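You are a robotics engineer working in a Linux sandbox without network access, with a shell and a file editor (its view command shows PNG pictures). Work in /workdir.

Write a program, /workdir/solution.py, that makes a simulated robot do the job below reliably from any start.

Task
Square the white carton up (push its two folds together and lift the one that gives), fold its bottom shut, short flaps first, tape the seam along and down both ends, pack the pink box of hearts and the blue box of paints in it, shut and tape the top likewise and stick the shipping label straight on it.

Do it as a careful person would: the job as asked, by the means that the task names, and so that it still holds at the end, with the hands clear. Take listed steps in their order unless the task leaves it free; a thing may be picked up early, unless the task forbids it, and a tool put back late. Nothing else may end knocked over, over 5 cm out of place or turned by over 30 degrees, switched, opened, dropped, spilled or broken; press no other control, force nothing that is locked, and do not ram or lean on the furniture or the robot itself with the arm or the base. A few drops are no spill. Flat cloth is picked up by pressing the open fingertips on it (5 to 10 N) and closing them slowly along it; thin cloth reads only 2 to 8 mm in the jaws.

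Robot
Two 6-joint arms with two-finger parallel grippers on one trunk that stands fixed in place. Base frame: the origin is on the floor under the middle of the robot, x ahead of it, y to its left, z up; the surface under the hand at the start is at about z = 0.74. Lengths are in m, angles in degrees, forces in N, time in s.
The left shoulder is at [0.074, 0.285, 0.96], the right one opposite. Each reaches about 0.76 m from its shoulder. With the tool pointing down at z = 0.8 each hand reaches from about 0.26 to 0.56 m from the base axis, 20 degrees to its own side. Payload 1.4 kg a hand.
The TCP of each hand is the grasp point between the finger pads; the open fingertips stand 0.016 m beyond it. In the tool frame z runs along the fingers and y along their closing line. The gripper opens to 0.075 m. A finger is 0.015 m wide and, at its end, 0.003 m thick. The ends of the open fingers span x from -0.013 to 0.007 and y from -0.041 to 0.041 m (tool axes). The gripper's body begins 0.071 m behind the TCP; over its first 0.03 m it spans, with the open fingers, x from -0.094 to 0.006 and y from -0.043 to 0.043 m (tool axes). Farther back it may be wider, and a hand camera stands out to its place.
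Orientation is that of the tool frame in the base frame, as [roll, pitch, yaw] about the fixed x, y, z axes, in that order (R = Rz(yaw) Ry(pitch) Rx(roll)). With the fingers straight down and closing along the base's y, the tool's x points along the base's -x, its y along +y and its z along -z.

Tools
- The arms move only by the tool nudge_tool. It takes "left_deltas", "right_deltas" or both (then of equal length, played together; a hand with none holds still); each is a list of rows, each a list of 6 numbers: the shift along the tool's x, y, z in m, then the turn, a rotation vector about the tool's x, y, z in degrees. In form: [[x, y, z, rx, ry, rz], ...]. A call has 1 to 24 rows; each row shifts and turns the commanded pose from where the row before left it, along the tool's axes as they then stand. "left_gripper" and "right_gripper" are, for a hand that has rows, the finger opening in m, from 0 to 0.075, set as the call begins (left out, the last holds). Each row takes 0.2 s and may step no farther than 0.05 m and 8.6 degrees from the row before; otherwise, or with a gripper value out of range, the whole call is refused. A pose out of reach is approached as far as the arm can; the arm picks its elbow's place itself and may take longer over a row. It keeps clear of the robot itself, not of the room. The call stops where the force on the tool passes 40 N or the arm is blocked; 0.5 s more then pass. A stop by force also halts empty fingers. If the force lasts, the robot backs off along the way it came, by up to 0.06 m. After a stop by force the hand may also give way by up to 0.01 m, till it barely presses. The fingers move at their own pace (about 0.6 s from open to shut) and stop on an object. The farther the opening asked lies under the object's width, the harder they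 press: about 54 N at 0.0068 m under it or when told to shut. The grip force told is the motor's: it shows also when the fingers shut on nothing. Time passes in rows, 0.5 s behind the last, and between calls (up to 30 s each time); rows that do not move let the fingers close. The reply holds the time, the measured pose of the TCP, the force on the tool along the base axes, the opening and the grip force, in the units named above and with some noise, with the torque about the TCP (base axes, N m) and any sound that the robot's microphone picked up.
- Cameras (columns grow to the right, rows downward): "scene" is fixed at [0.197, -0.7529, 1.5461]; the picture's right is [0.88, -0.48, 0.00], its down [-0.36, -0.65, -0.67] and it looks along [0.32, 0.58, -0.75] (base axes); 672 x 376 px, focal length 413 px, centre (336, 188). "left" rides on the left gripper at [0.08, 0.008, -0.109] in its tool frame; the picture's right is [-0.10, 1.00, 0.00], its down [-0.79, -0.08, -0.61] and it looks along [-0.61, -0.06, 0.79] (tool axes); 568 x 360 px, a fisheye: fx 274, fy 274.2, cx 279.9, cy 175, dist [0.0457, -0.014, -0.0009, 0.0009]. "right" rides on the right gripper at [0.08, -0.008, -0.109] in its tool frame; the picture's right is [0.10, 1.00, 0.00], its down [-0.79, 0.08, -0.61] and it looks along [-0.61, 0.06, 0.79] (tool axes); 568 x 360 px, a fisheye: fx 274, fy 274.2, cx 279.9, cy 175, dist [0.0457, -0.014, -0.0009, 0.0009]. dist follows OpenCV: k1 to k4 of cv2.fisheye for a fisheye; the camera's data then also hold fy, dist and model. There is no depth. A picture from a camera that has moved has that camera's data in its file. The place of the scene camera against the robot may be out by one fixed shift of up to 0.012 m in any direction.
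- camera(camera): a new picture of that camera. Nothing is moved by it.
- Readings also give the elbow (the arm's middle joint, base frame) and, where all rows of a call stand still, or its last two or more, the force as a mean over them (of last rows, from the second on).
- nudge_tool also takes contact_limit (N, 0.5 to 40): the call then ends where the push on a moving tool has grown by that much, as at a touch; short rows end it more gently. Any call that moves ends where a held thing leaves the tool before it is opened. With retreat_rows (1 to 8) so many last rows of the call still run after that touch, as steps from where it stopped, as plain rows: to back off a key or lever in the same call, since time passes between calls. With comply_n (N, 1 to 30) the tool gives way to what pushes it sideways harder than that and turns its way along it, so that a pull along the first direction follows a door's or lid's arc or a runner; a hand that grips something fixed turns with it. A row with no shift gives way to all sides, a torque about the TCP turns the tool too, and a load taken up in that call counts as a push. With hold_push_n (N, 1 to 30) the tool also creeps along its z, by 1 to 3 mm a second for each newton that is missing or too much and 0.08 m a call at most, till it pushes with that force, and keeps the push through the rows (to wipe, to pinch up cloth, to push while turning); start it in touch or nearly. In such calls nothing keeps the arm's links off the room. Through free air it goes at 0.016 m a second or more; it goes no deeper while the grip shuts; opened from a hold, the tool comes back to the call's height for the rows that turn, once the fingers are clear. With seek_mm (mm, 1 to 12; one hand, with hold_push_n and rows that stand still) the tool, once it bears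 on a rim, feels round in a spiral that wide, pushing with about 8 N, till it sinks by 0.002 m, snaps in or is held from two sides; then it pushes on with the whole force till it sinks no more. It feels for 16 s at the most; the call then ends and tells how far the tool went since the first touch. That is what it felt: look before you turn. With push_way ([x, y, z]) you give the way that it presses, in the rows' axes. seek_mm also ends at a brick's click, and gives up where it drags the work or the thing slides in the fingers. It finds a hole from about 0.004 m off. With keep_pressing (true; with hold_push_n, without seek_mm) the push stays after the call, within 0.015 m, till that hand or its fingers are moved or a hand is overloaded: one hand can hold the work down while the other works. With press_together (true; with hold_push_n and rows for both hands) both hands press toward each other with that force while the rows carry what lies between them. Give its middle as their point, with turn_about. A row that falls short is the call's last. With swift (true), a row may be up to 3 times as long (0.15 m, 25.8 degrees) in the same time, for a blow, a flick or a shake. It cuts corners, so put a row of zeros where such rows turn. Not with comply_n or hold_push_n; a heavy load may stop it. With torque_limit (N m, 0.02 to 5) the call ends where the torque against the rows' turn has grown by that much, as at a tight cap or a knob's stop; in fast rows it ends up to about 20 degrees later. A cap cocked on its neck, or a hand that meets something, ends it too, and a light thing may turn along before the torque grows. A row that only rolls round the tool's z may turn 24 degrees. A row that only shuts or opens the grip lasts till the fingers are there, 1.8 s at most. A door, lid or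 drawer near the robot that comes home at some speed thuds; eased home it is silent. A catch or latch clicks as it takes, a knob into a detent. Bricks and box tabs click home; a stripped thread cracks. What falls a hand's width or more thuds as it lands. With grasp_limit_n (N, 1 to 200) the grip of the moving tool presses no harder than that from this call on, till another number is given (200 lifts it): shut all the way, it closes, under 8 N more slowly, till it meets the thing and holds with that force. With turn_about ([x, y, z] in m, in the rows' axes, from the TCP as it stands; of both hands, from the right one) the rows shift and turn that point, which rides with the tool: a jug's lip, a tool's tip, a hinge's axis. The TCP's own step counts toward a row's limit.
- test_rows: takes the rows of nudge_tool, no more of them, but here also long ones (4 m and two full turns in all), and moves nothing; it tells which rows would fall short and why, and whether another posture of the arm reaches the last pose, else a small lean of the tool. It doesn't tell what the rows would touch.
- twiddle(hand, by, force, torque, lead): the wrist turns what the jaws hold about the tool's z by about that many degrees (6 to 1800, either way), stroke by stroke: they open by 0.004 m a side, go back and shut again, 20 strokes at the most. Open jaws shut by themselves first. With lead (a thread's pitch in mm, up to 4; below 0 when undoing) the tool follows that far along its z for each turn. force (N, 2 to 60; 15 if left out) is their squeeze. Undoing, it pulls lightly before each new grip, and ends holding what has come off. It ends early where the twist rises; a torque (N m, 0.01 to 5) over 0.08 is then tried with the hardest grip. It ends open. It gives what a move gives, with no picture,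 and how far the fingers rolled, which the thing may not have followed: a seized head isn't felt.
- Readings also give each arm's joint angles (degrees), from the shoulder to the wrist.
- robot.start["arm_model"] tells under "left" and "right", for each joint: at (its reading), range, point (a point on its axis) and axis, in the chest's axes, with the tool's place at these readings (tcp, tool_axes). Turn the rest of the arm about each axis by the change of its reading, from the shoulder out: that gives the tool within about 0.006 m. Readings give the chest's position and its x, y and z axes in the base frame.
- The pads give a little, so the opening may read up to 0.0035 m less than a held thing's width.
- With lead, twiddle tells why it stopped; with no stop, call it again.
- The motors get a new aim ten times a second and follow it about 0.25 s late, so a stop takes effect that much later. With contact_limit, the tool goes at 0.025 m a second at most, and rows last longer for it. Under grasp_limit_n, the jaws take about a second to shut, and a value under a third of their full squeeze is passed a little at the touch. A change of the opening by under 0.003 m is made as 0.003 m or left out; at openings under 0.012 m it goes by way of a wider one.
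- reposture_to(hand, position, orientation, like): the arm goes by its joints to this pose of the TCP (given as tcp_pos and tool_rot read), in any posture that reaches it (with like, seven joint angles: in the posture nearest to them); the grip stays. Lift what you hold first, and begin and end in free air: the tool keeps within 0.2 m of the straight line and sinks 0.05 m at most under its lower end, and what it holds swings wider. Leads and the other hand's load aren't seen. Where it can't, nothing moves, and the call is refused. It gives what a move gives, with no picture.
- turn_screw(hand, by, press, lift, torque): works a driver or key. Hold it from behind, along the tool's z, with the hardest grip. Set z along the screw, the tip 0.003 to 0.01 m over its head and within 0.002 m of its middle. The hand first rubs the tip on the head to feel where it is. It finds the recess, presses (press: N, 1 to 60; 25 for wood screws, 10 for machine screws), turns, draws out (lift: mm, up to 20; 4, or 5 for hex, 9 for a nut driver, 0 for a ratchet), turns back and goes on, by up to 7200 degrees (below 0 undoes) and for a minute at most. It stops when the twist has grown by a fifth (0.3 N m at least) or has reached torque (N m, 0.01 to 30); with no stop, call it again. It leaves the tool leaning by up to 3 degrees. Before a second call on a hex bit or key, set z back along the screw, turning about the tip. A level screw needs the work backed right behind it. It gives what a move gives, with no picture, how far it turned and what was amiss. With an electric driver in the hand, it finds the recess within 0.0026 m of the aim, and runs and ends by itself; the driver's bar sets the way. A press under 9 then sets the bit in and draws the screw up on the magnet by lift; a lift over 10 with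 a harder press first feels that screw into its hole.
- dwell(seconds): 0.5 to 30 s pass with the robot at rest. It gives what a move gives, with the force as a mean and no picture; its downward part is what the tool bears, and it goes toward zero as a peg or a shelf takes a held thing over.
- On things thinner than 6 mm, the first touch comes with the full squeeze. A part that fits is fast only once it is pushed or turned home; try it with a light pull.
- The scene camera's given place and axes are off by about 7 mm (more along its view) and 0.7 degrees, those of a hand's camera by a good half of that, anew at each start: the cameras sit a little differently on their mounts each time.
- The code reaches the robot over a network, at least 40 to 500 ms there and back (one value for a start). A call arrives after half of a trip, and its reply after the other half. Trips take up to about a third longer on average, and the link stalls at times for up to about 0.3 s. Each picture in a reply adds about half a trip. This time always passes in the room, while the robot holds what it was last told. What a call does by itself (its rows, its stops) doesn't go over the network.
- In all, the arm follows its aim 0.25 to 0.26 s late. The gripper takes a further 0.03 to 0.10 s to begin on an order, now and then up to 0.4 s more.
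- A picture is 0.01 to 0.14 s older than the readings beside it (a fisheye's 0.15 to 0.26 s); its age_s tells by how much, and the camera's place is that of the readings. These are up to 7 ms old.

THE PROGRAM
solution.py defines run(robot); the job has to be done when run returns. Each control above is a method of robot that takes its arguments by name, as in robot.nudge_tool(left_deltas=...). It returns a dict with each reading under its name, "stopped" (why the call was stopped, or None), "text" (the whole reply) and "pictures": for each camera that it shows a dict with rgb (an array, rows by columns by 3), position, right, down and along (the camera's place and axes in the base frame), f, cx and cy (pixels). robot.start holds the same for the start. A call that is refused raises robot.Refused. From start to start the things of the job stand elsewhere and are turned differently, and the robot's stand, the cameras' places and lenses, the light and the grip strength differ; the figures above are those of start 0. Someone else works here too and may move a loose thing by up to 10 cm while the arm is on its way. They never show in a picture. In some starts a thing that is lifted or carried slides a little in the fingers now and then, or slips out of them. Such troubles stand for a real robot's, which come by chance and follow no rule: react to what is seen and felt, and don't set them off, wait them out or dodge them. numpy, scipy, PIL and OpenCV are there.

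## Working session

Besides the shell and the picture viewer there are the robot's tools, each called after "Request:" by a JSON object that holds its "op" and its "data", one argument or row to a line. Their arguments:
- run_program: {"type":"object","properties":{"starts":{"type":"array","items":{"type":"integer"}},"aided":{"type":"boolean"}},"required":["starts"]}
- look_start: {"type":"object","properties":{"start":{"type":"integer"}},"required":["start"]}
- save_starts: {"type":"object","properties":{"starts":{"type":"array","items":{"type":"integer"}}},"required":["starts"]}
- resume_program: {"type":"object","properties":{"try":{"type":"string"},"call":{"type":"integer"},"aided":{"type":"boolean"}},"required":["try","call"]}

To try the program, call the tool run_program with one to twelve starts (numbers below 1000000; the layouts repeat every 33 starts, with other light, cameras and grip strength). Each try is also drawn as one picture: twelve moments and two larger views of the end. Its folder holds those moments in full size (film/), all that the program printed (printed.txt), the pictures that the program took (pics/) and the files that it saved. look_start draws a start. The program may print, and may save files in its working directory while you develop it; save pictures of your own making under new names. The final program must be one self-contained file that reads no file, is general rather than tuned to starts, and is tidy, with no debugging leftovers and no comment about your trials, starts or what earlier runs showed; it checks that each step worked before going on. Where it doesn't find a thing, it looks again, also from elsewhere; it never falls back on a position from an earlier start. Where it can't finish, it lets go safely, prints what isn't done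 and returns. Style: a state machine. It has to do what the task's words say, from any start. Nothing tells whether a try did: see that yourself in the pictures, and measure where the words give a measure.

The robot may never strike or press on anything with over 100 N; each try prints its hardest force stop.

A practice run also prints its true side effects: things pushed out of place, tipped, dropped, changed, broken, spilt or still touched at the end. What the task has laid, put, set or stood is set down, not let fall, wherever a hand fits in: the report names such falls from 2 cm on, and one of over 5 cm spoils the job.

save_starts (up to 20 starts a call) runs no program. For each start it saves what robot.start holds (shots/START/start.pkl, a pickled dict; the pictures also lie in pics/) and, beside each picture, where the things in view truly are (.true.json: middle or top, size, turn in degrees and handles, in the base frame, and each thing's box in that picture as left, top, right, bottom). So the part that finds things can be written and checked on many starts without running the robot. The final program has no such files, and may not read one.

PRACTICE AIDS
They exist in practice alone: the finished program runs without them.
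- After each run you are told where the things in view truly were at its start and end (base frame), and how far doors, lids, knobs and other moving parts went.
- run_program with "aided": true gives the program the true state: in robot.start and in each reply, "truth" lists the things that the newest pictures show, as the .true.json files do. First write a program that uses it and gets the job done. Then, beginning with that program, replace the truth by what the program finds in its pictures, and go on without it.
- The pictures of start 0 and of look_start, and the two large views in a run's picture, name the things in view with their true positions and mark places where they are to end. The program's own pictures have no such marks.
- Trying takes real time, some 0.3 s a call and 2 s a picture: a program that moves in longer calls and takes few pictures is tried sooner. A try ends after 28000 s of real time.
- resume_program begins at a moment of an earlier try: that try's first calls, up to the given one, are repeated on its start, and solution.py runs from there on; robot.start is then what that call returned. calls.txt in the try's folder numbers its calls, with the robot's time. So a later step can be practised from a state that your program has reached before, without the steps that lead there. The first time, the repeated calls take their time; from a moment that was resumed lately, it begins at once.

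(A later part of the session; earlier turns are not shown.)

View /workdir/v/a.png

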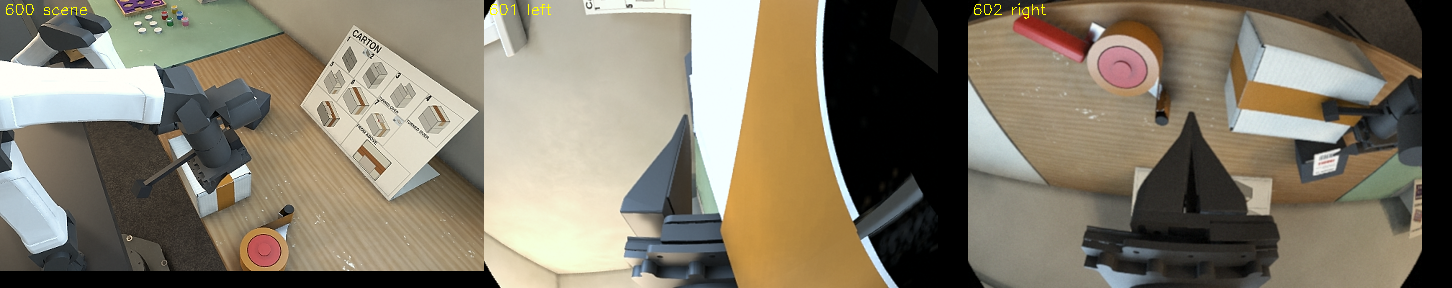

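```bash
cd /workdir && cat src/k_label.py
```

```text
# ---------------------------------------------------------------- the label

BITE = 0.017  # how far the fingertips reach over the label's free end
LABEL_ACROSS = -0.028
STRAIGHT = 8


def label_pinch(place, z, bend, swing, roll):
    """Flat jaws on the label's near end, bent down toward its far end and swung round in their own plane."""
    tip = at_height(place, z) - (LABEL[0] / 2 - BITE + 0.01 * abs(sin(swing))) * heading(place[2])
    return Aim(tip, turn(Z, place[2]) @ turn(Y, bend) @ turn(Z, swing) @ tool(0, 90, roll))


def patch(place, z, size):
    """A level grid of points, 1 mm apart, along and across a place."""
    along, across = np.meshgrid(*(np.arange(-side / 2, side / 2, 0.001) for side in size[:2]))
    return posed(np.dstack([along, across, np.full_like(along, z)]), place)


def shades(views, points):
    """The brightness at the points; those that no picture shows count as blank paper."""
    shade, weight = fused(views, lambda view: np.float32(view.rgb[..., 1]), points)
    return cv2.GaussianBlur(np.float32(np.where(weight > 0, shade, np.percentile(shade, 85))), (0, 0), 1.2)


class Labelling:
    """The left hand peels the label off and lays it on the carton; the right hand presses it down."""

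    def __init__(self, scene):
        self.scene, self.rig = scene, scene.rig
        self.left, self.right = self.rig.left, self.rig.right
        self.hold = self.print = None
        self.laid = False

    def goal(self):
        carton = self.scene.carton
        return at_height(carton.at(0, LABEL_ACROSS), carton.state[2])

    def cost(self, aim, ignore):
        return self.scene.aim_cost(self.left, [aim, aim.back(0.04)], 0.03, [ignore])

    def plans(self):
        """Costs, each with a pinch on the feeder, and the bend, swing and roll of the jaws on the carton."""
        for swing, roll in product(range(-40, 41, 10), (90, -90)):
            taking = [(self.cost(aim, 'label') + bend / 15, aim) for bend in range(15, 61, 5)
                      for aim in [label_pinch(self.scene.places['label'], LABEL_HEIGHT, bend, swing, roll)]]
            laying = [(self.cost(label_pinch(self.goal(), self.scene.carton.rim[2], bend, swing, roll), 'carton')
                       + bend / 15, bend) for bend in range(25, 51, 5)]
            (cost, pinch), (more, bend) = min(taking, key=lambda pair: pair[0]), min(laying)
            yield cost + more + abs(swing) / 30, pinch, (bend, swing, roll)

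    def better_place(self):
        """Where the carton is to go if it stands in the hand's way to the label, or None."""
        carton, nearest, costs = self.scene.carton, max(self.scene.front + 0.06, 0.36), {}
        for place in [None, *product((nearest, nearest + 0.04), (-0.11, -0.15), (-88, -100))]:
            self.scene.note_carton(replace(carton, state=np.r_[place, carton.state[3:]]) if place else carton)
            costs[place] = min(plan[0] for plan in self.plans()) + (1.5 - 10 * place[1] if place else 0)
        self.scene.note_carton(carton)
        return min(costs, key=costs.get)

    def hover(self):
        """Looks at the label from two sides, and takes the open jaws in front of it."""
        scene, views = self.scene, []
        for _ in range(2):
            views = scene.look_again(self.left, at_height(scene.places['label'], LABEL_HEIGHT), views)
        self.print = shades(views, patch(scene.find('label', [self.left], views), LABEL_HEIGHT, LABEL - 0.008))
        pinch, self.hold = cheapest(self.plans(), 'the label is out of reach')
        self.rig.travel(left=pinch.back(0.045), jaws={'left': 0.03})
        return pinch

    def peel(self):
        rig = self.rig
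        rig.travel(right=rest('right'))
        pinch, place = self.scene.approach('label', self.hover, 0.02, [self.left])
        self.scene.note('label', place)
        rig.move(left=pinch.back(0.025), times=2)
        rig.move(left=pinch, times=2, step=0.01)
        rig.grip(left=0)
        self.left.load = Load('label', 0, TIP, beads(TIP, TIP + 0.07 * Z, 0.02, 3))
        way = heading(place[2])
        for up, back in ((0.01, 0.004), (0.025, 0.01), (0.05, 0.02), (0.09, 0.03)):
            rig.move(left=pinch.by(up * Z - back * way), gain=0, step=0.008)

    def print_near(self, place, z, views, least=0.5):
        """How far the label's print is turned and shifted from a place, or None if it does not show there."""
        matches = []
        for angle in range(-30, 31):
            match = cv2.matchTemplate(shades(views, patch(place + angle * Z, z, LABEL + 0.05)), self.print,
                                      cv2.TM_CCOEFF_NORMED)
            _, score, _, corner = cv2.minMaxLoc(match)
            matches.append((score, angle, 0.001 * norm(corner - vec(*match.shape[::-1]) / 2)))
        return max(matches)[1:] if max(matches)[0] > least else None

    def on_feeder(self):
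        """Whether the print still shows on the feeder, to the left hand from where it is or from above."""
        place = self.scene.places['label']
        views = [self.rig.look('left')] if self.left.load else \
            self.scene.look_again(self.left, at_height(place, LABEL_HEIGHT), [], -Z)
        return self.print_near(place, LABEL_HEIGHT, views, 0.65) is not None

    def on_carton(self):
        z, views = self.scene.carton.rim[2], []
        points = patch(self.goal(), z, LABEL + 0.02)
        for _ in range(3):
            views = self.scene.look_again(self.right, points.mean((0, 1)), views, -Z)
            if np.any([view.shows(points) for view in views], 0).mean() > 0.9:
                break
        return self.print_near(self.goal(), z, views)

    def dab(self, along):
        carton = self.scene.carton
        aim = self.right.eased(Aim(carton.at(along, LABEL_ACROSS), tool(carton.state[2] + 180, 8)))
        self.rig.move(right=aim.by(0.012 * Z), jaws={'right': 0.036})
        self.rig.move(right=[aim.pushing(-Z), aim.pushing(-6 * Z)], gain=0, step=0.005)
        return aim

    def lay(self):
        rig, carton = self.rig, self.scene.carton
        aim, u = label_pinch(self.goal(), carton.rim[2] + 0.006, *self.hold), carton.u
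        rig.travel(aim.by(0.09 * Z + 0.012 * u),
                   Aim(carton.at(0.09, LABEL_ACROSS, 0.05), tool(carton.state[2] + 180, 15)))
        rig.move(left=aim.by(0.06 * Z + 0.012 * u), times=2)
        for up, ahead in ((0.04, 0.01), (0.02, 0.004), (0, 0)):
            rig.move(left=aim.by(up * Z + ahead * u), step=0.006)
        for along in (0.035, 0.01):
            press = self.dab(along)
            if along > 0.02:
                rig.move(right=press.by(0.015 * Z), gain=0)
        self.left.load, self.laid = None, True
        rig.move(left=aim.by(0.005 * Z), jaws={'left': 0.012}, gain=0, still=4)
        rig.move(left=aim.by(0.005 * Z).back(0.025), gain=0, step=0.006)
        rig.move(left=aim.by(0.02 * Z).back(0.07), gain=0)
        rig.move(right=press.by(0.015 * Z), gain=0)
        rig.travel(left=rest('left'))

    def smooth(self):
        for along in (-0.005, -0.022, -0.039, 0.022, 0.039):
            self.rig.move(right=self.dab(along).by(0.015 * Z), gain=0)
        self.rig.move(right=self.right.aim.by(0.04 * Z), free=True)
```

```bash
cd /workdir && cat src/z_job.py
```

```text
# ---------------------------------------------------------------- the job

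STEPS = ['carton squared up', 'bottom taped', 'boxes packed', 'top taped', 'label stuck on', 'gun put back']
MOST_TRIES, MOST_VISITS = 5, 30
CLASPABLE = 0.068  # the widest slot between the long flaps that the open jaws can straddle


class Job:
    """The state machine. Each state is a method that does a step, checks it and names the next state."""

    def __init__(self, robot):
        self.rig = Rig(robot)
        self.left, self.right = self.rig.left, self.rig.right
        self.scene = Scene(self.rig)
        self.boxes, self.gun = Boxes(self.scene, 'left'), Gun(self.scene, 'right')
        self.handling, self.folding = Handling(self.scene), Folding(self.scene)
        self.labelling, self.taping = Labelling(self.scene), None
        self.done, self.abandoned = set(), False
        self.strips, self.visits, self.failures = Counter(), Counter(), Counter()

    def survey(self):
        self.scene.survey()
        return 'clear_work_place'

    def clear_work_place(self):
        awkward = [name for name in BOXES if self.boxes.is_in_the_way(name) or not self.boxes.lies_handy(name)]
        if not awkward:
            return 'place_sheet'
        self.boxes.shift(max(awkward, key=lambda name: self.scene.places[name][1]))
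        return 'clear_work_place'

    def place_sheet(self):
        if self.handling.sheet_lies_well():
            return 'open_sheet'
        self.handling.slide_sheet(self.scene.sheet_goal())
        return 'place_sheet'

    def open_sheet(self):
        self.look_at_tube(self.handling.lift_fold())
        return 'square_up'

    def look_at_tube(self, expected):
        return self.scene.measure([expected], (0.008, 0.012, 3, 10, 0.1, 0.1, 0.1, 0.1), [self.right])

    def square_up(self):
        corner = self.scene.carton.state[3]
        if corner < 10:
            self.scene.flatten()
            return 'place_sheet'
        if 76 < corner < 104:
            self.done.add('carton squared up')
            return 'stand_up'
        self.look_at_tube(self.handling.over_bend(self.scene.carton))
        return 'square_up'

    def look_at_carton(self, expected, flap_doubt=4, views=None):
        return self.scene.measure([expected], (0.012, 0.012, 5, 8, *[flap_doubt] * 4), [self.left, self.right], views)

    def look_from_above(self, expected):
        self.folding.hover(expected)
        return self.look_at_carton(expected)

    def stand_up(self):
        goal = self.handling.turning_place()
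        if not self.lies_within(goal, 0.045, 12):
            self.look_at_tube(self.handling.shift(self.scene.carton, goal))
            return 'square_up'
        self.look_from_above(self.handling.stand_up(self.scene.carton))
        return 'close_carton'

    def lies_within(self, goal, distance, angle):
        off = self.scene.carton.state[:3] - goal
        return np.abs(off[:2]).max() < distance and abs(off[2]) < angle

    def close_carton(self):
        """Picks the next step at the upper end, by how its flaps stand."""
        carton = self.scene.carton
        goal = self.handling.closing_place(carton.stance)
        if carton.flaps[2:].min() >= 36:
            self.taping = Taping.planned(self.scene)
            ready = self.lies_within(goal, 0.008, 2.5) or self.taping.leeway() > 1.4 and self.lies_within(goal, 0.03, 8)
            return 'take_gun' if ready else 'place_carton'
        if not self.lies_within(goal, 0.018, 6):
            return 'place_carton'
        if carton.flaps[2:].min() >= 14:
            one_down = carton.flaps[2:].max() > 42 and np.ptp(carton.slot) < CLASPABLE
            return 'clasp_long_flaps' if one_down else 'press_long_flaps'
        return 'fold_long_flaps' if carton.flaps[:2].min() > 40 else 'fold_short_flaps'

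    def place_carton(self):
        carton = self.scene.carton
        self.look_from_above(self.handling.shift(carton, self.handling.closing_place(carton.stance)))
        return 'close_carton'

    def fold_short_flaps(self):
        self.folding.short_flaps(self.scene.carton)
        if self.look_at_carton(self.scene.carton.folded(SHORT_IN), 10).flaps[:2].min() < 40:
            raise Setback('a short flap has not stayed folded')
        return 'close_carton'

    def fold_long_flaps(self):
        expected = self.folding.long_flaps(self.scene.carton)
        if self.look_at_carton(expected, 8).flaps[2:].min() < 14:
            raise Setback('a long flap has not stayed folded')
        return 'close_carton'

    def press_long_flaps(self):
        self.folding.press_long_flaps(self.scene.carton)
        if self.look_at_carton(self.scene.carton.folded(ALL_IN), 10).flaps[2:].max() < 36:
            raise Setback('the long flaps have not stayed down')
        return 'close_carton'

    def clasp_long_flaps(self):
        self.folding.clasp(self.scene.carton)
        self.folding.unclasp()
        if self.look_at_carton(self.scene.carton.folded(ALL_IN), 6).flaps[2:].min() < 36:
            raise Setback('a long flap has not stayed down')
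        return 'close_carton'

    def take_gun(self):
        if not self.gun.lies_handy():
            self.gun.turn_round()
            return 'take_gun'
        self.folding.clasp(self.scene.carton)
        self.gun.take(self.taping.slant)
        return 'tape'

    def fetch_gun(self):
        """Lays the gun flat and handy again after a fall."""
        if self.gun.lies_flat():
            with suppress(OutOfReach):
                self.gun.turn_round()
                return 'recover'
        Retrieval(self.scene).carry_out()
        return 'recover'

    def tape(self):
        self.taping.lay()
        self.strips[self.scene.carton.stance] += 1
        self.gun.put_down()
        return 'check_tape'

    def check_tape(self):
        views = self.scene.views_of_ends([])
        carton = self.look_at_carton(self.scene.carton.folded(SHUT), 2, views)
        end = 'bottom' if carton.stance == 'bottom up' else 'top'
        lengths = tape_lengths(carton, views)
        if (lengths < LEAST_TAPE).any():
            lengths = tape_lengths(carton, self.scene.views_of_ends(views))
        print(f'Tape at the {end}, on the right wall, the seam and the left wall:', lengths.round(3), 'm')
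        if (lengths < LEAST_TAPE).any():
            return 'give_up' if self.strips[carton.stance] >= MOST_TRIES else 'close_carton'
        self.done.add(f'{end} taped')
        return 'turn_over' if end == 'bottom' else 'peel_label'

    def turn_over(self):
        goal = self.handling.turning_place()
        if not self.lies_within(goal, 0.022, 6):
            self.look_at_carton(self.handling.shift(self.scene.carton, goal))
            return 'turn_over'
        self.look_from_above(self.handling.turn_over(self.scene.carton))
        return 'pack'

    def pack(self):
        if len(self.scene.packed) == len(PACKING_ORDER):
            self.done.add('boxes packed')
            self.look_from_above(self.scene.carton)
            return 'close_carton'
        name = PACKING_ORDER[len(self.scene.packed)]
        if not self.boxes.lies_handy(name):
            self.boxes.shift(name)
            return 'pack'
        self.boxes.pack(name)
        if not self.scene.in_carton(name, self.left):
            raise Setback(f'the {name} is not in the carton')
        return 'pack'

    def peel_label(self):
        place = self.labelling.better_place()
        if place:
            self.look_at_carton(self.handling.shift(self.scene.carton, vec(*place)), 2)
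            return 'peel_label'
        self.labelling.peel()
        if self.labelling.on_feeder():
            self.left.load = None
            raise Setback('the label has stayed on its feeder')
        return 'lay_label'

    def lay_label(self):
        self.labelling.lay()
        return 'smooth_label'

    def smooth_label(self):
        self.labelling.smooth()
        return 'check_label'

    def check_label(self):
        found = self.labelling.on_carton()
        if found is None:
            self.labelling.laid = False
            return 'peel_label' if self.labelling.on_feeder() else 'give_up'
        print('The label is turned by {} degrees and lies {:.3f} m from its goal.'.format(*found))
        if abs(found[0]) > STRAIGHT:
            return 'give_up'
        self.done.add('label stuck on')
        return 'put_gun_back'

    def put_gun_back(self):
        if not self.gun.lies_flat():
            return 'fetch_gun'
        if not self.gun.is_home():
            self.gun.put_back()
            return 'put_gun_back'
        self.done.add('gun put back')
        return 'finish'

    def finish(self):
        self.rig.draw_back()
        self.rig.travel(rest('left'), rest('right'), jaws=dict.fromkeys(SIDES, OPEN))
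        return None

    def give_up(self):
        """Leaves the carton as it is and tidies up; if that is what fails, only lets go."""
        tidying, self.abandoned = self.abandoned or 'label stuck on' in self.done, True
        return 'let_go' if tidying or not self.scene.surveyed else 'recover'

    def let_go(self):
        for action in (self.rig.draw_back, self.boxes.put_down, self.gun.put_down, self.finish):
            with suppress(*TROUBLES):
                action()

    def recover(self):
        """Takes the hands clear, sets down what they hold, and looks how things stand now."""
        self.rig.draw_back()
        if self.right.load:
            self.rig.travel(left=aside('left'))
        for carrier in (self.boxes, self.gun):
            carrier.put_down()
        if not self.scene.surveyed:
            return 'survey'
        self.rig.travel(rest('left'), rest('right'))
        self.scene.take_stock()
        return self.next_step()

    def next_step(self):
        carton, done = self.scene.carton, self.done
        gun_can_wait = 'top taped' in done and 'label stuck on' not in done and self.failures['fetch_gun'] > 1
        if not (gun_can_wait or self.gun.lies_flat() and (self.gun.is_home() or self.gun.lies_handy())):
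            return 'fetch_gun'
        if self.abandoned or 'label stuck on' in done:
            return 'put_gun_back'
        if carton is None:
            return 'clear_work_place'
        if carton.stance == 'lying':
            return 'square_up'
        if carton.stance == 'bottom up' and 'bottom taped' in done:
            return 'turn_over'
        if carton.stance == 'upright' and 'boxes packed' not in done:
            return 'pack'
        if 'top taped' in done:
            return 'lay_label' if self.left.load else 'smooth_label' if self.labelling.laid else 'peel_label'
        return 'check_tape' if carton.flaps[2:].min() > 75 else 'close_carton'

    def enter(self, state):
        return getattr(self, state)()

    def work(self, state='survey'):
        visits, failures = self.visits, self.failures
        while state:
            visits[state] += 1
            if visits[state] > MOST_VISITS or failures[state] >= MOST_TRIES:
                visits.clear()
                failures.clear()
                state = 'give_up'
            try:
                following = self.enter(state)
                failures[state] = 0
            except TROUBLES as trouble:
                print(f'{state}: {trouble}')
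                if isinstance(trouble, Slipped) and trouble.name in GRIPS:
                    self.scene.places[trouble.name] = trouble.point * LEVEL
                failures[state] += not isinstance(trouble, Mishap)
                following = 'recover'
            state = following
        missing = [step for step in STEPS if step not in self.done]
        print('Not done: ' + ', '.join(missing) if missing else 'The job is done.')


def run(robot):
    Job(robot).work()
```

```bash
cd /workdir && cat src/g_scene.py
```

```text
# ---------------------------------------------------------------- what is where

# Poses (x, y, z, bearing, tilt, roll) of the left and right hand from which the table is first looked over.
SURVEY = [((0.36, 0.23, 0.90, -80, 5, -90), (0.31, -0.19, 0.90, -60, 30, -65)),
          ((0.44, -0.05, 0.95, -5, 35, 45), (0.36, -0.46, 0.90, -35, 10, -45)),
          ((0.42, 0.24, 0.91, 35, 40, 90), (0.45, -0.10, 1.00, 70, 35, 35)),
          ((0.50, 0.25, 0.98, -20, 20, 40), (0.47, -0.43, 0.93, 35, 30, 100)),
          ((0.34, 0.37, 0.88, -55, 5, -65), (0.48, -0.20, 0.94, -10, 15, 45)),
          ((0.49, 0.19, 0.94, -50, 40, -60), (0.47, -0.44, 0.94, -65, 30, 25)),
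          ((0.28, 0.11, 0.92, -60, 30, -70), (0.48, -0.16, 0.90, 20, 35, 95)),
          ((0.44, 0.20, 0.99, 35, 30, -30), (0.45, -0.51, 0.92, -60, 20, 20)),
          ((0.47, 0.23, 0.91, 35, 5, -35), (0.44, -0.59, 0.95, -30, 25, 55))]


def pose_aim(pose):
    return Aim(vec(*pose[:3]), tool(*pose[3:]))


def rest(name):
    """Where a hand waits, out of the way of the other."""
    return pose_aim((0.36, 0.34 * SIDES[name], 0.95, 0, 15, 0))


def aside(name):
    """Where a hand waits while the other reaches over to its side."""
    return pose_aim((0.34, 0.45 * SIDES[name], 0.98, 25 * SIDES[name], 40, 0))


class Scene:
    """Where the things were last seen, and the ways to look for them."""

    def __init__(self, rig):
        self.rig = rig
        self.places = {}
        self.carton = self.carton_to_be = self.fallen_gun = None
        self.packed = []
        self.front = self.left_end = None
        self.surveyed = False

    def note(self, name, place):
        self.places[name] = place
        self.rig.obstacles[name] = block_at(place, *ROOM[name])

    def note_carton(self, carton):
        self.carton = carton
        self.rig.obstacles['carton'] = bounding(carton.shape(carton.state), carton.state[2])

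    def flatten(self):
        """Takes the carton for a flat sheet again."""
        self.carton = None
        self.forget('carton')
        self.find('sheet', self.rig.arms.values())

    def forget(self, name):
        self.rig.obstacles.pop(name, None)

    def take_stock(self):
        """Looks for what a setback may have left elsewhere: the carton, and things that have left a hand unseen."""
        gun_lost = 'gun' not in self.rig.obstacles or self.fallen_gun is not None
        if gun_lost:
            self.rig.obstacles['unknown'] = Block(vec(0.6, 0, TABLE), vec(0.9, 2, 0.32))
        if self.carton is None:
            self.find('sheet', self.rig.arms.values())
        else:
            self.find_carton()
        if gun_lost:
            self.find_fallen_gun()
        for name in set(BOXES) - set(self.rig.obstacles) - set(self.packed):
            if not self.in_carton(name, self.rig.left):
                self.find(name, [self.rig.left])

    def find_carton(self):
        """The carton may have been pushed some way, and its flaps may stand otherwise."""
        arms, views = list(self.rig.arms.values()), [self.rig.look('scene')]
        for arm in arms:
            views = self.look_again(arm, self.carton.rim - 0.04 * Z, views)
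        spread = vec(0.02, 0.02, 8, 10, *[0.1 if self.carton.stance == 'lying' else 10] * 4)
        cartons = [search_carton(carton, spread, views) for carton in (self.carton, self.carton_to_be) if carton]
        self.measure([each for carton in cartons for each in carton.variants()], spread, arms, views)
        self.measure([self.carton] + self.carton.variants(), spread, arms)

    def find_fallen_gun(self):
        """Looks by turns down on the table, ever farther from the gun's last place, and at the likeliest place."""
        rig, views, last = self.rig, [self.rig.look('scene')], at_height(self.places['gun'], TABLE)
        places = sorted(vec(*product((0.32, 0.54), (-0.54, -0.28, 0.12, 0.3), [TABLE])),
                        key=lambda place: norm(place - last))
        for k, place in enumerate([last, *places[1:]]):
            views = self.look_again(rig.left if place[1] > -0.1 else rig.right, place, [], -Z) + views
            middle = fallen_gun_shape(GUN_FACES, self.guess_fallen_gun(views)).mean((0, 1))
            views = self.look_again(rig.left if middle[1] > (-0.3 if k % 2 else 0) else rig.right, middle, views)
            if self.note_fallen_gun(views, self.guess_fallen_gun(views)):
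                return self.forget('unknown')
        raise Setback('the gun was not found')

    def guess_fallen_gun(self, views):
        """Roughly how the gun lies, on the table or on the carton."""
        for name in {*BOXES, 'leaflet'} & set(self.rig.obstacles):
            views = [view.behind(block_faces(self.rig.obstacles[name], 0.006 * (name in BOXES))) for view in views]
        beside = [view.behind(self.carton.shape(self.carton.state)) for view in views]
        return max(search_fallen_gun(beside, [(0.46, -0.42, 0), (0.46, 0.14, 0)], 0.3, GUN_RESTS),
                   search_fallen_gun(views, [self.carton.rim - TABLE * Z], 0.14, GUN_RESTS[:2]),
                   key=lambda each: each[0])[1]

    def note_fallen_gun(self, views, guess, least=WELL_SEEN):
        """Whether the gun's outline fits near a guess. Unless it lies flat on the table, its state is kept."""
        faces = self.carton.shape(self.carton.state)
        found = refit_fallen_gun([view.behind(faces, gun_pose(guess)[0]) for view in views], guess)
        if found.support < least or found.doubt[:2].max() > 0.003:
            return False
        p, R = gun_pose(found.state)
        self.note('gun', found.state[[0, 1, 3]])
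        self.fallen_gun = None if R[2, 2] > cos(12) and found.state[2] < 0.012 else found.state
        if self.fallen_gun is not None:
            self.rig.obstacles['gun'] = bounding(p + GUN_HULL @ R.T, found.state[3])
        return True

    def room(self, points, ignore=()):
        """How far points are from the robot's body and from the things on the table."""
        blocks = [block for name, block in self.rig.obstacles.items() if name not in ('table', *ignore)]
        return np.min([block.distance(points) for block in blocks + ROBOT_BODY], 0)

    def depth_of_work(self, size, y, best):
        """How far ahead a footprint lies clear of the feeder, as near to the best depth as may be."""
        def cost(x):
            room = self.room(posed(outline(size), vec(x, y, -90)), ('sheet', 'carton', 'gun', *BOXES)).min()
            return abs(x - best) + 5 * max(0.012 - room, 0)

        return min(np.arange(0.34, 0.48, 0.005), key=cost)

    def sheet_goal(self):
        return vec(self.depth_of_work(vec(0.46, SHEET[1]), -0.02, max(0.43, self.front + 0.11)), -0.075, -90)

    def aim_cost(self, arm, aims, gap, ignore):
        """How badly aims suit an arm, by its joints' range and by the things that it comes near."""
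        margin = arm.margin(*aims, aims[0].by(0.06 * Z))
        if margin < 3:
            return np.inf
        room = self.rig.room(arm.spheres(np.array([arm.angles(aim) for aim in aims]), gap), ignore).min()
        return max(12 - margin, 0) / 10 + 200 * max(0.008 - room, 0)

    def survey(self):
        rig, views = self.rig, []
        rig.obstacles['unknown'] = Block(vec(0.6, 0, TABLE), vec(0.9, 2, 0.18))
        for k, poses in enumerate(SURVEY):
            rig.travel(*map(pose_aim, poses))
            views += [rig.look(camera) for camera in [*SIDES] + ['scene'] * (k % 4 == 0)]
        rig.balance(views)
        marks = calibrate(rig, views)
        self.front, self.left_end = find_table(views)
        for name in FINDERS:
            self.find(name, rig.arms.values(), views=views)
        self.forget('unknown')
        rig.obstacles['leaflet'] = find_leaflet(marks, [rig.obstacles[name] for name in FINDERS])
        self.surveyed = True

    def pictures(self, point):
        return [self.rig.look(camera) for camera in ['scene'] + [name for name, arm in self.rig.arms.items()
                                                                 if arm.faces(point)]]

    def look_again(self, arm, point, views, way=None):
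        self.rig.travel(**{arm.name: self.rig.vantage(arm, point, views, way)}, jaws={arm.name: OPEN})
        return views + [self.rig.look(arm.name)]

    def past_carton(self, views, place):
        """The views without what the carton hides of the table round a place."""
        if self.carton is None or place is None:
            return views
        return [view.behind(self.carton.shape(self.carton.state), at_height(place, TABLE)) for view in views]

    def find(self, name, free=(), views=None, doubt=0.0015):
        """Finds a loose thing, first near where it was. Free hands go to look from elsewhere if need be."""
        last, free = self.places.get(name), list(free)
        views = views or self.pictures(at_height(last, TABLE))

        def allowed(points, reach):
            inside = anywhere(points) if last is None else near(last, reach)(points)
            return inside & ~near(self.places['gun'], 0.14)(points) if name in BOXES else inside

        for attempt in range(5):
            found = FINDERS[name](self.past_carton(views, last), partial(allowed, reach=0.13 + 0.1 * attempt), last)
            if found.support > WELL_SEEN and found.doubt[:2].max() < doubt:
                self.note(name, found.state)
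                return found.state
            if not free:
                break
            centre = found.state if last is None or attempt % 2 else last
            views = self.look_again(free[attempt % len(free)], at_height(centre, TABLE), views)
        if name in GRIPS:
            self.forget(name)
        raise Setback(f'the {name} was not found')

    def approach(self, name, hover, tolerance, free):
        """Brings the hands near a thing by a function that plans for its noted place, till it is seen to lie there.

        Gives the plan, and the place that it was made for.
        """
        confirmed = False
        for _ in range(4):
            plan, place = hover(), self.places[name]
            if confirmed:
                return plan, place
            aims = [arm.aim for arm in free]
            shift = self.find(name, free, doubt=max(0.4 * tolerance, 0.0015)) - place
            confirmed = norm(shift[:2]) < tolerance and abs(wrap(shift[2], 180)) < 500 * tolerance
            if confirmed and all(arm.aim is aim for arm, aim in zip(free, aims)):
                return plan, place
        raise Setback(f'the {name} does not keep still')

    def measure(self, cartons, spread, free, views=None):
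        """Fits the carton to new pictures, starting from the ways it may be, then from guesses round those."""
        middle, spread = cartons[0].rim - 0.04 * Z, vec(*spread)
        views, guesses = views or self.pictures(middle), cartons

        def fitted(carton, shift=0.0):
            found = fit(carton.shape, carton.state + shift, spread, views, 'card')
            return found.support, found.doubt[:2].max(), replace(carton, state=found.state)

        for attempt in range(4):
            fits = sorted(map(fitted, guesses), key=lambda each: -each[0])
            for k, noise in enumerate(self.rig.random.normal(size=(6 + 8 * attempt, len(spread)))):
                if max(each[0] for each in fits) < PLAINLY_SEEN:
                    fits.append(fitted(fits[k % min(3, len(guesses))][2] if len(cartons) > 1 else cartons[0],
                                       (1.5 + attempt) * noise * spread))
            support, doubt, carton = max(fits, key=lambda each: each[0])
            if support > WELL_SEEN and doubt < 0.0012:
                self.note_carton(carton)
                self.carton_to_be = None
                return carton
            views, guesses = self.look_again(free[attempt % len(free)], middle, views), [carton] + cartons
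        raise Setback('the carton is not as expected')

    def in_carton(self, name, arm):
        """Whether a box's colour shows inside the open carton; it is then noted as packed."""
        carton, views = self.carton, []
        if carton is None or carton.stance != 'upright':
            return False
        points = np.array([carton.at(along, across, -0.05) for along in np.arange(-0.095, 0.1, 0.003)
                           for across in np.arange(-0.066, 0.07, 0.003)])
        for attempt in range(3):
            view = self.look_again(arm, carton.rim, views, -Z)[-1] if attempt or not arm.faces(carton.rim) \
                else self.rig.look(arm.name)
            rays = points - view.position
            seen = view.shows(points) & (meets(carton.shape(carton.state), view.position, unit(rays)) > norm(rays))
            coloured = view.sample(likeness(view, BOXES[name][1]), view.project(points[seen])) > 0.5
            if coloured.sum() > 40:
                self.packed.append(name)
                return True
            views.append(view)
        return False

    def views_of_ends(self, views):
        """More pictures that show the carton's top and both its end walls."""
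        views = views + [self.rig.look('scene')]
        for arm in self.rig.arms.values():
            outward = -arm.side * self.carton.u
            points = self.carton.strip(HALF_LENGTH * outward, HALF_LENGTH * outward - 0.07 * Z)
            for _ in range(3):
                views = self.look_again(arm, points.mean((0, 1)), views, unit(-outward - 0.7 * Z))
                if views[-1].shows(points).mean() > 0.97:
                    break
        return views
```

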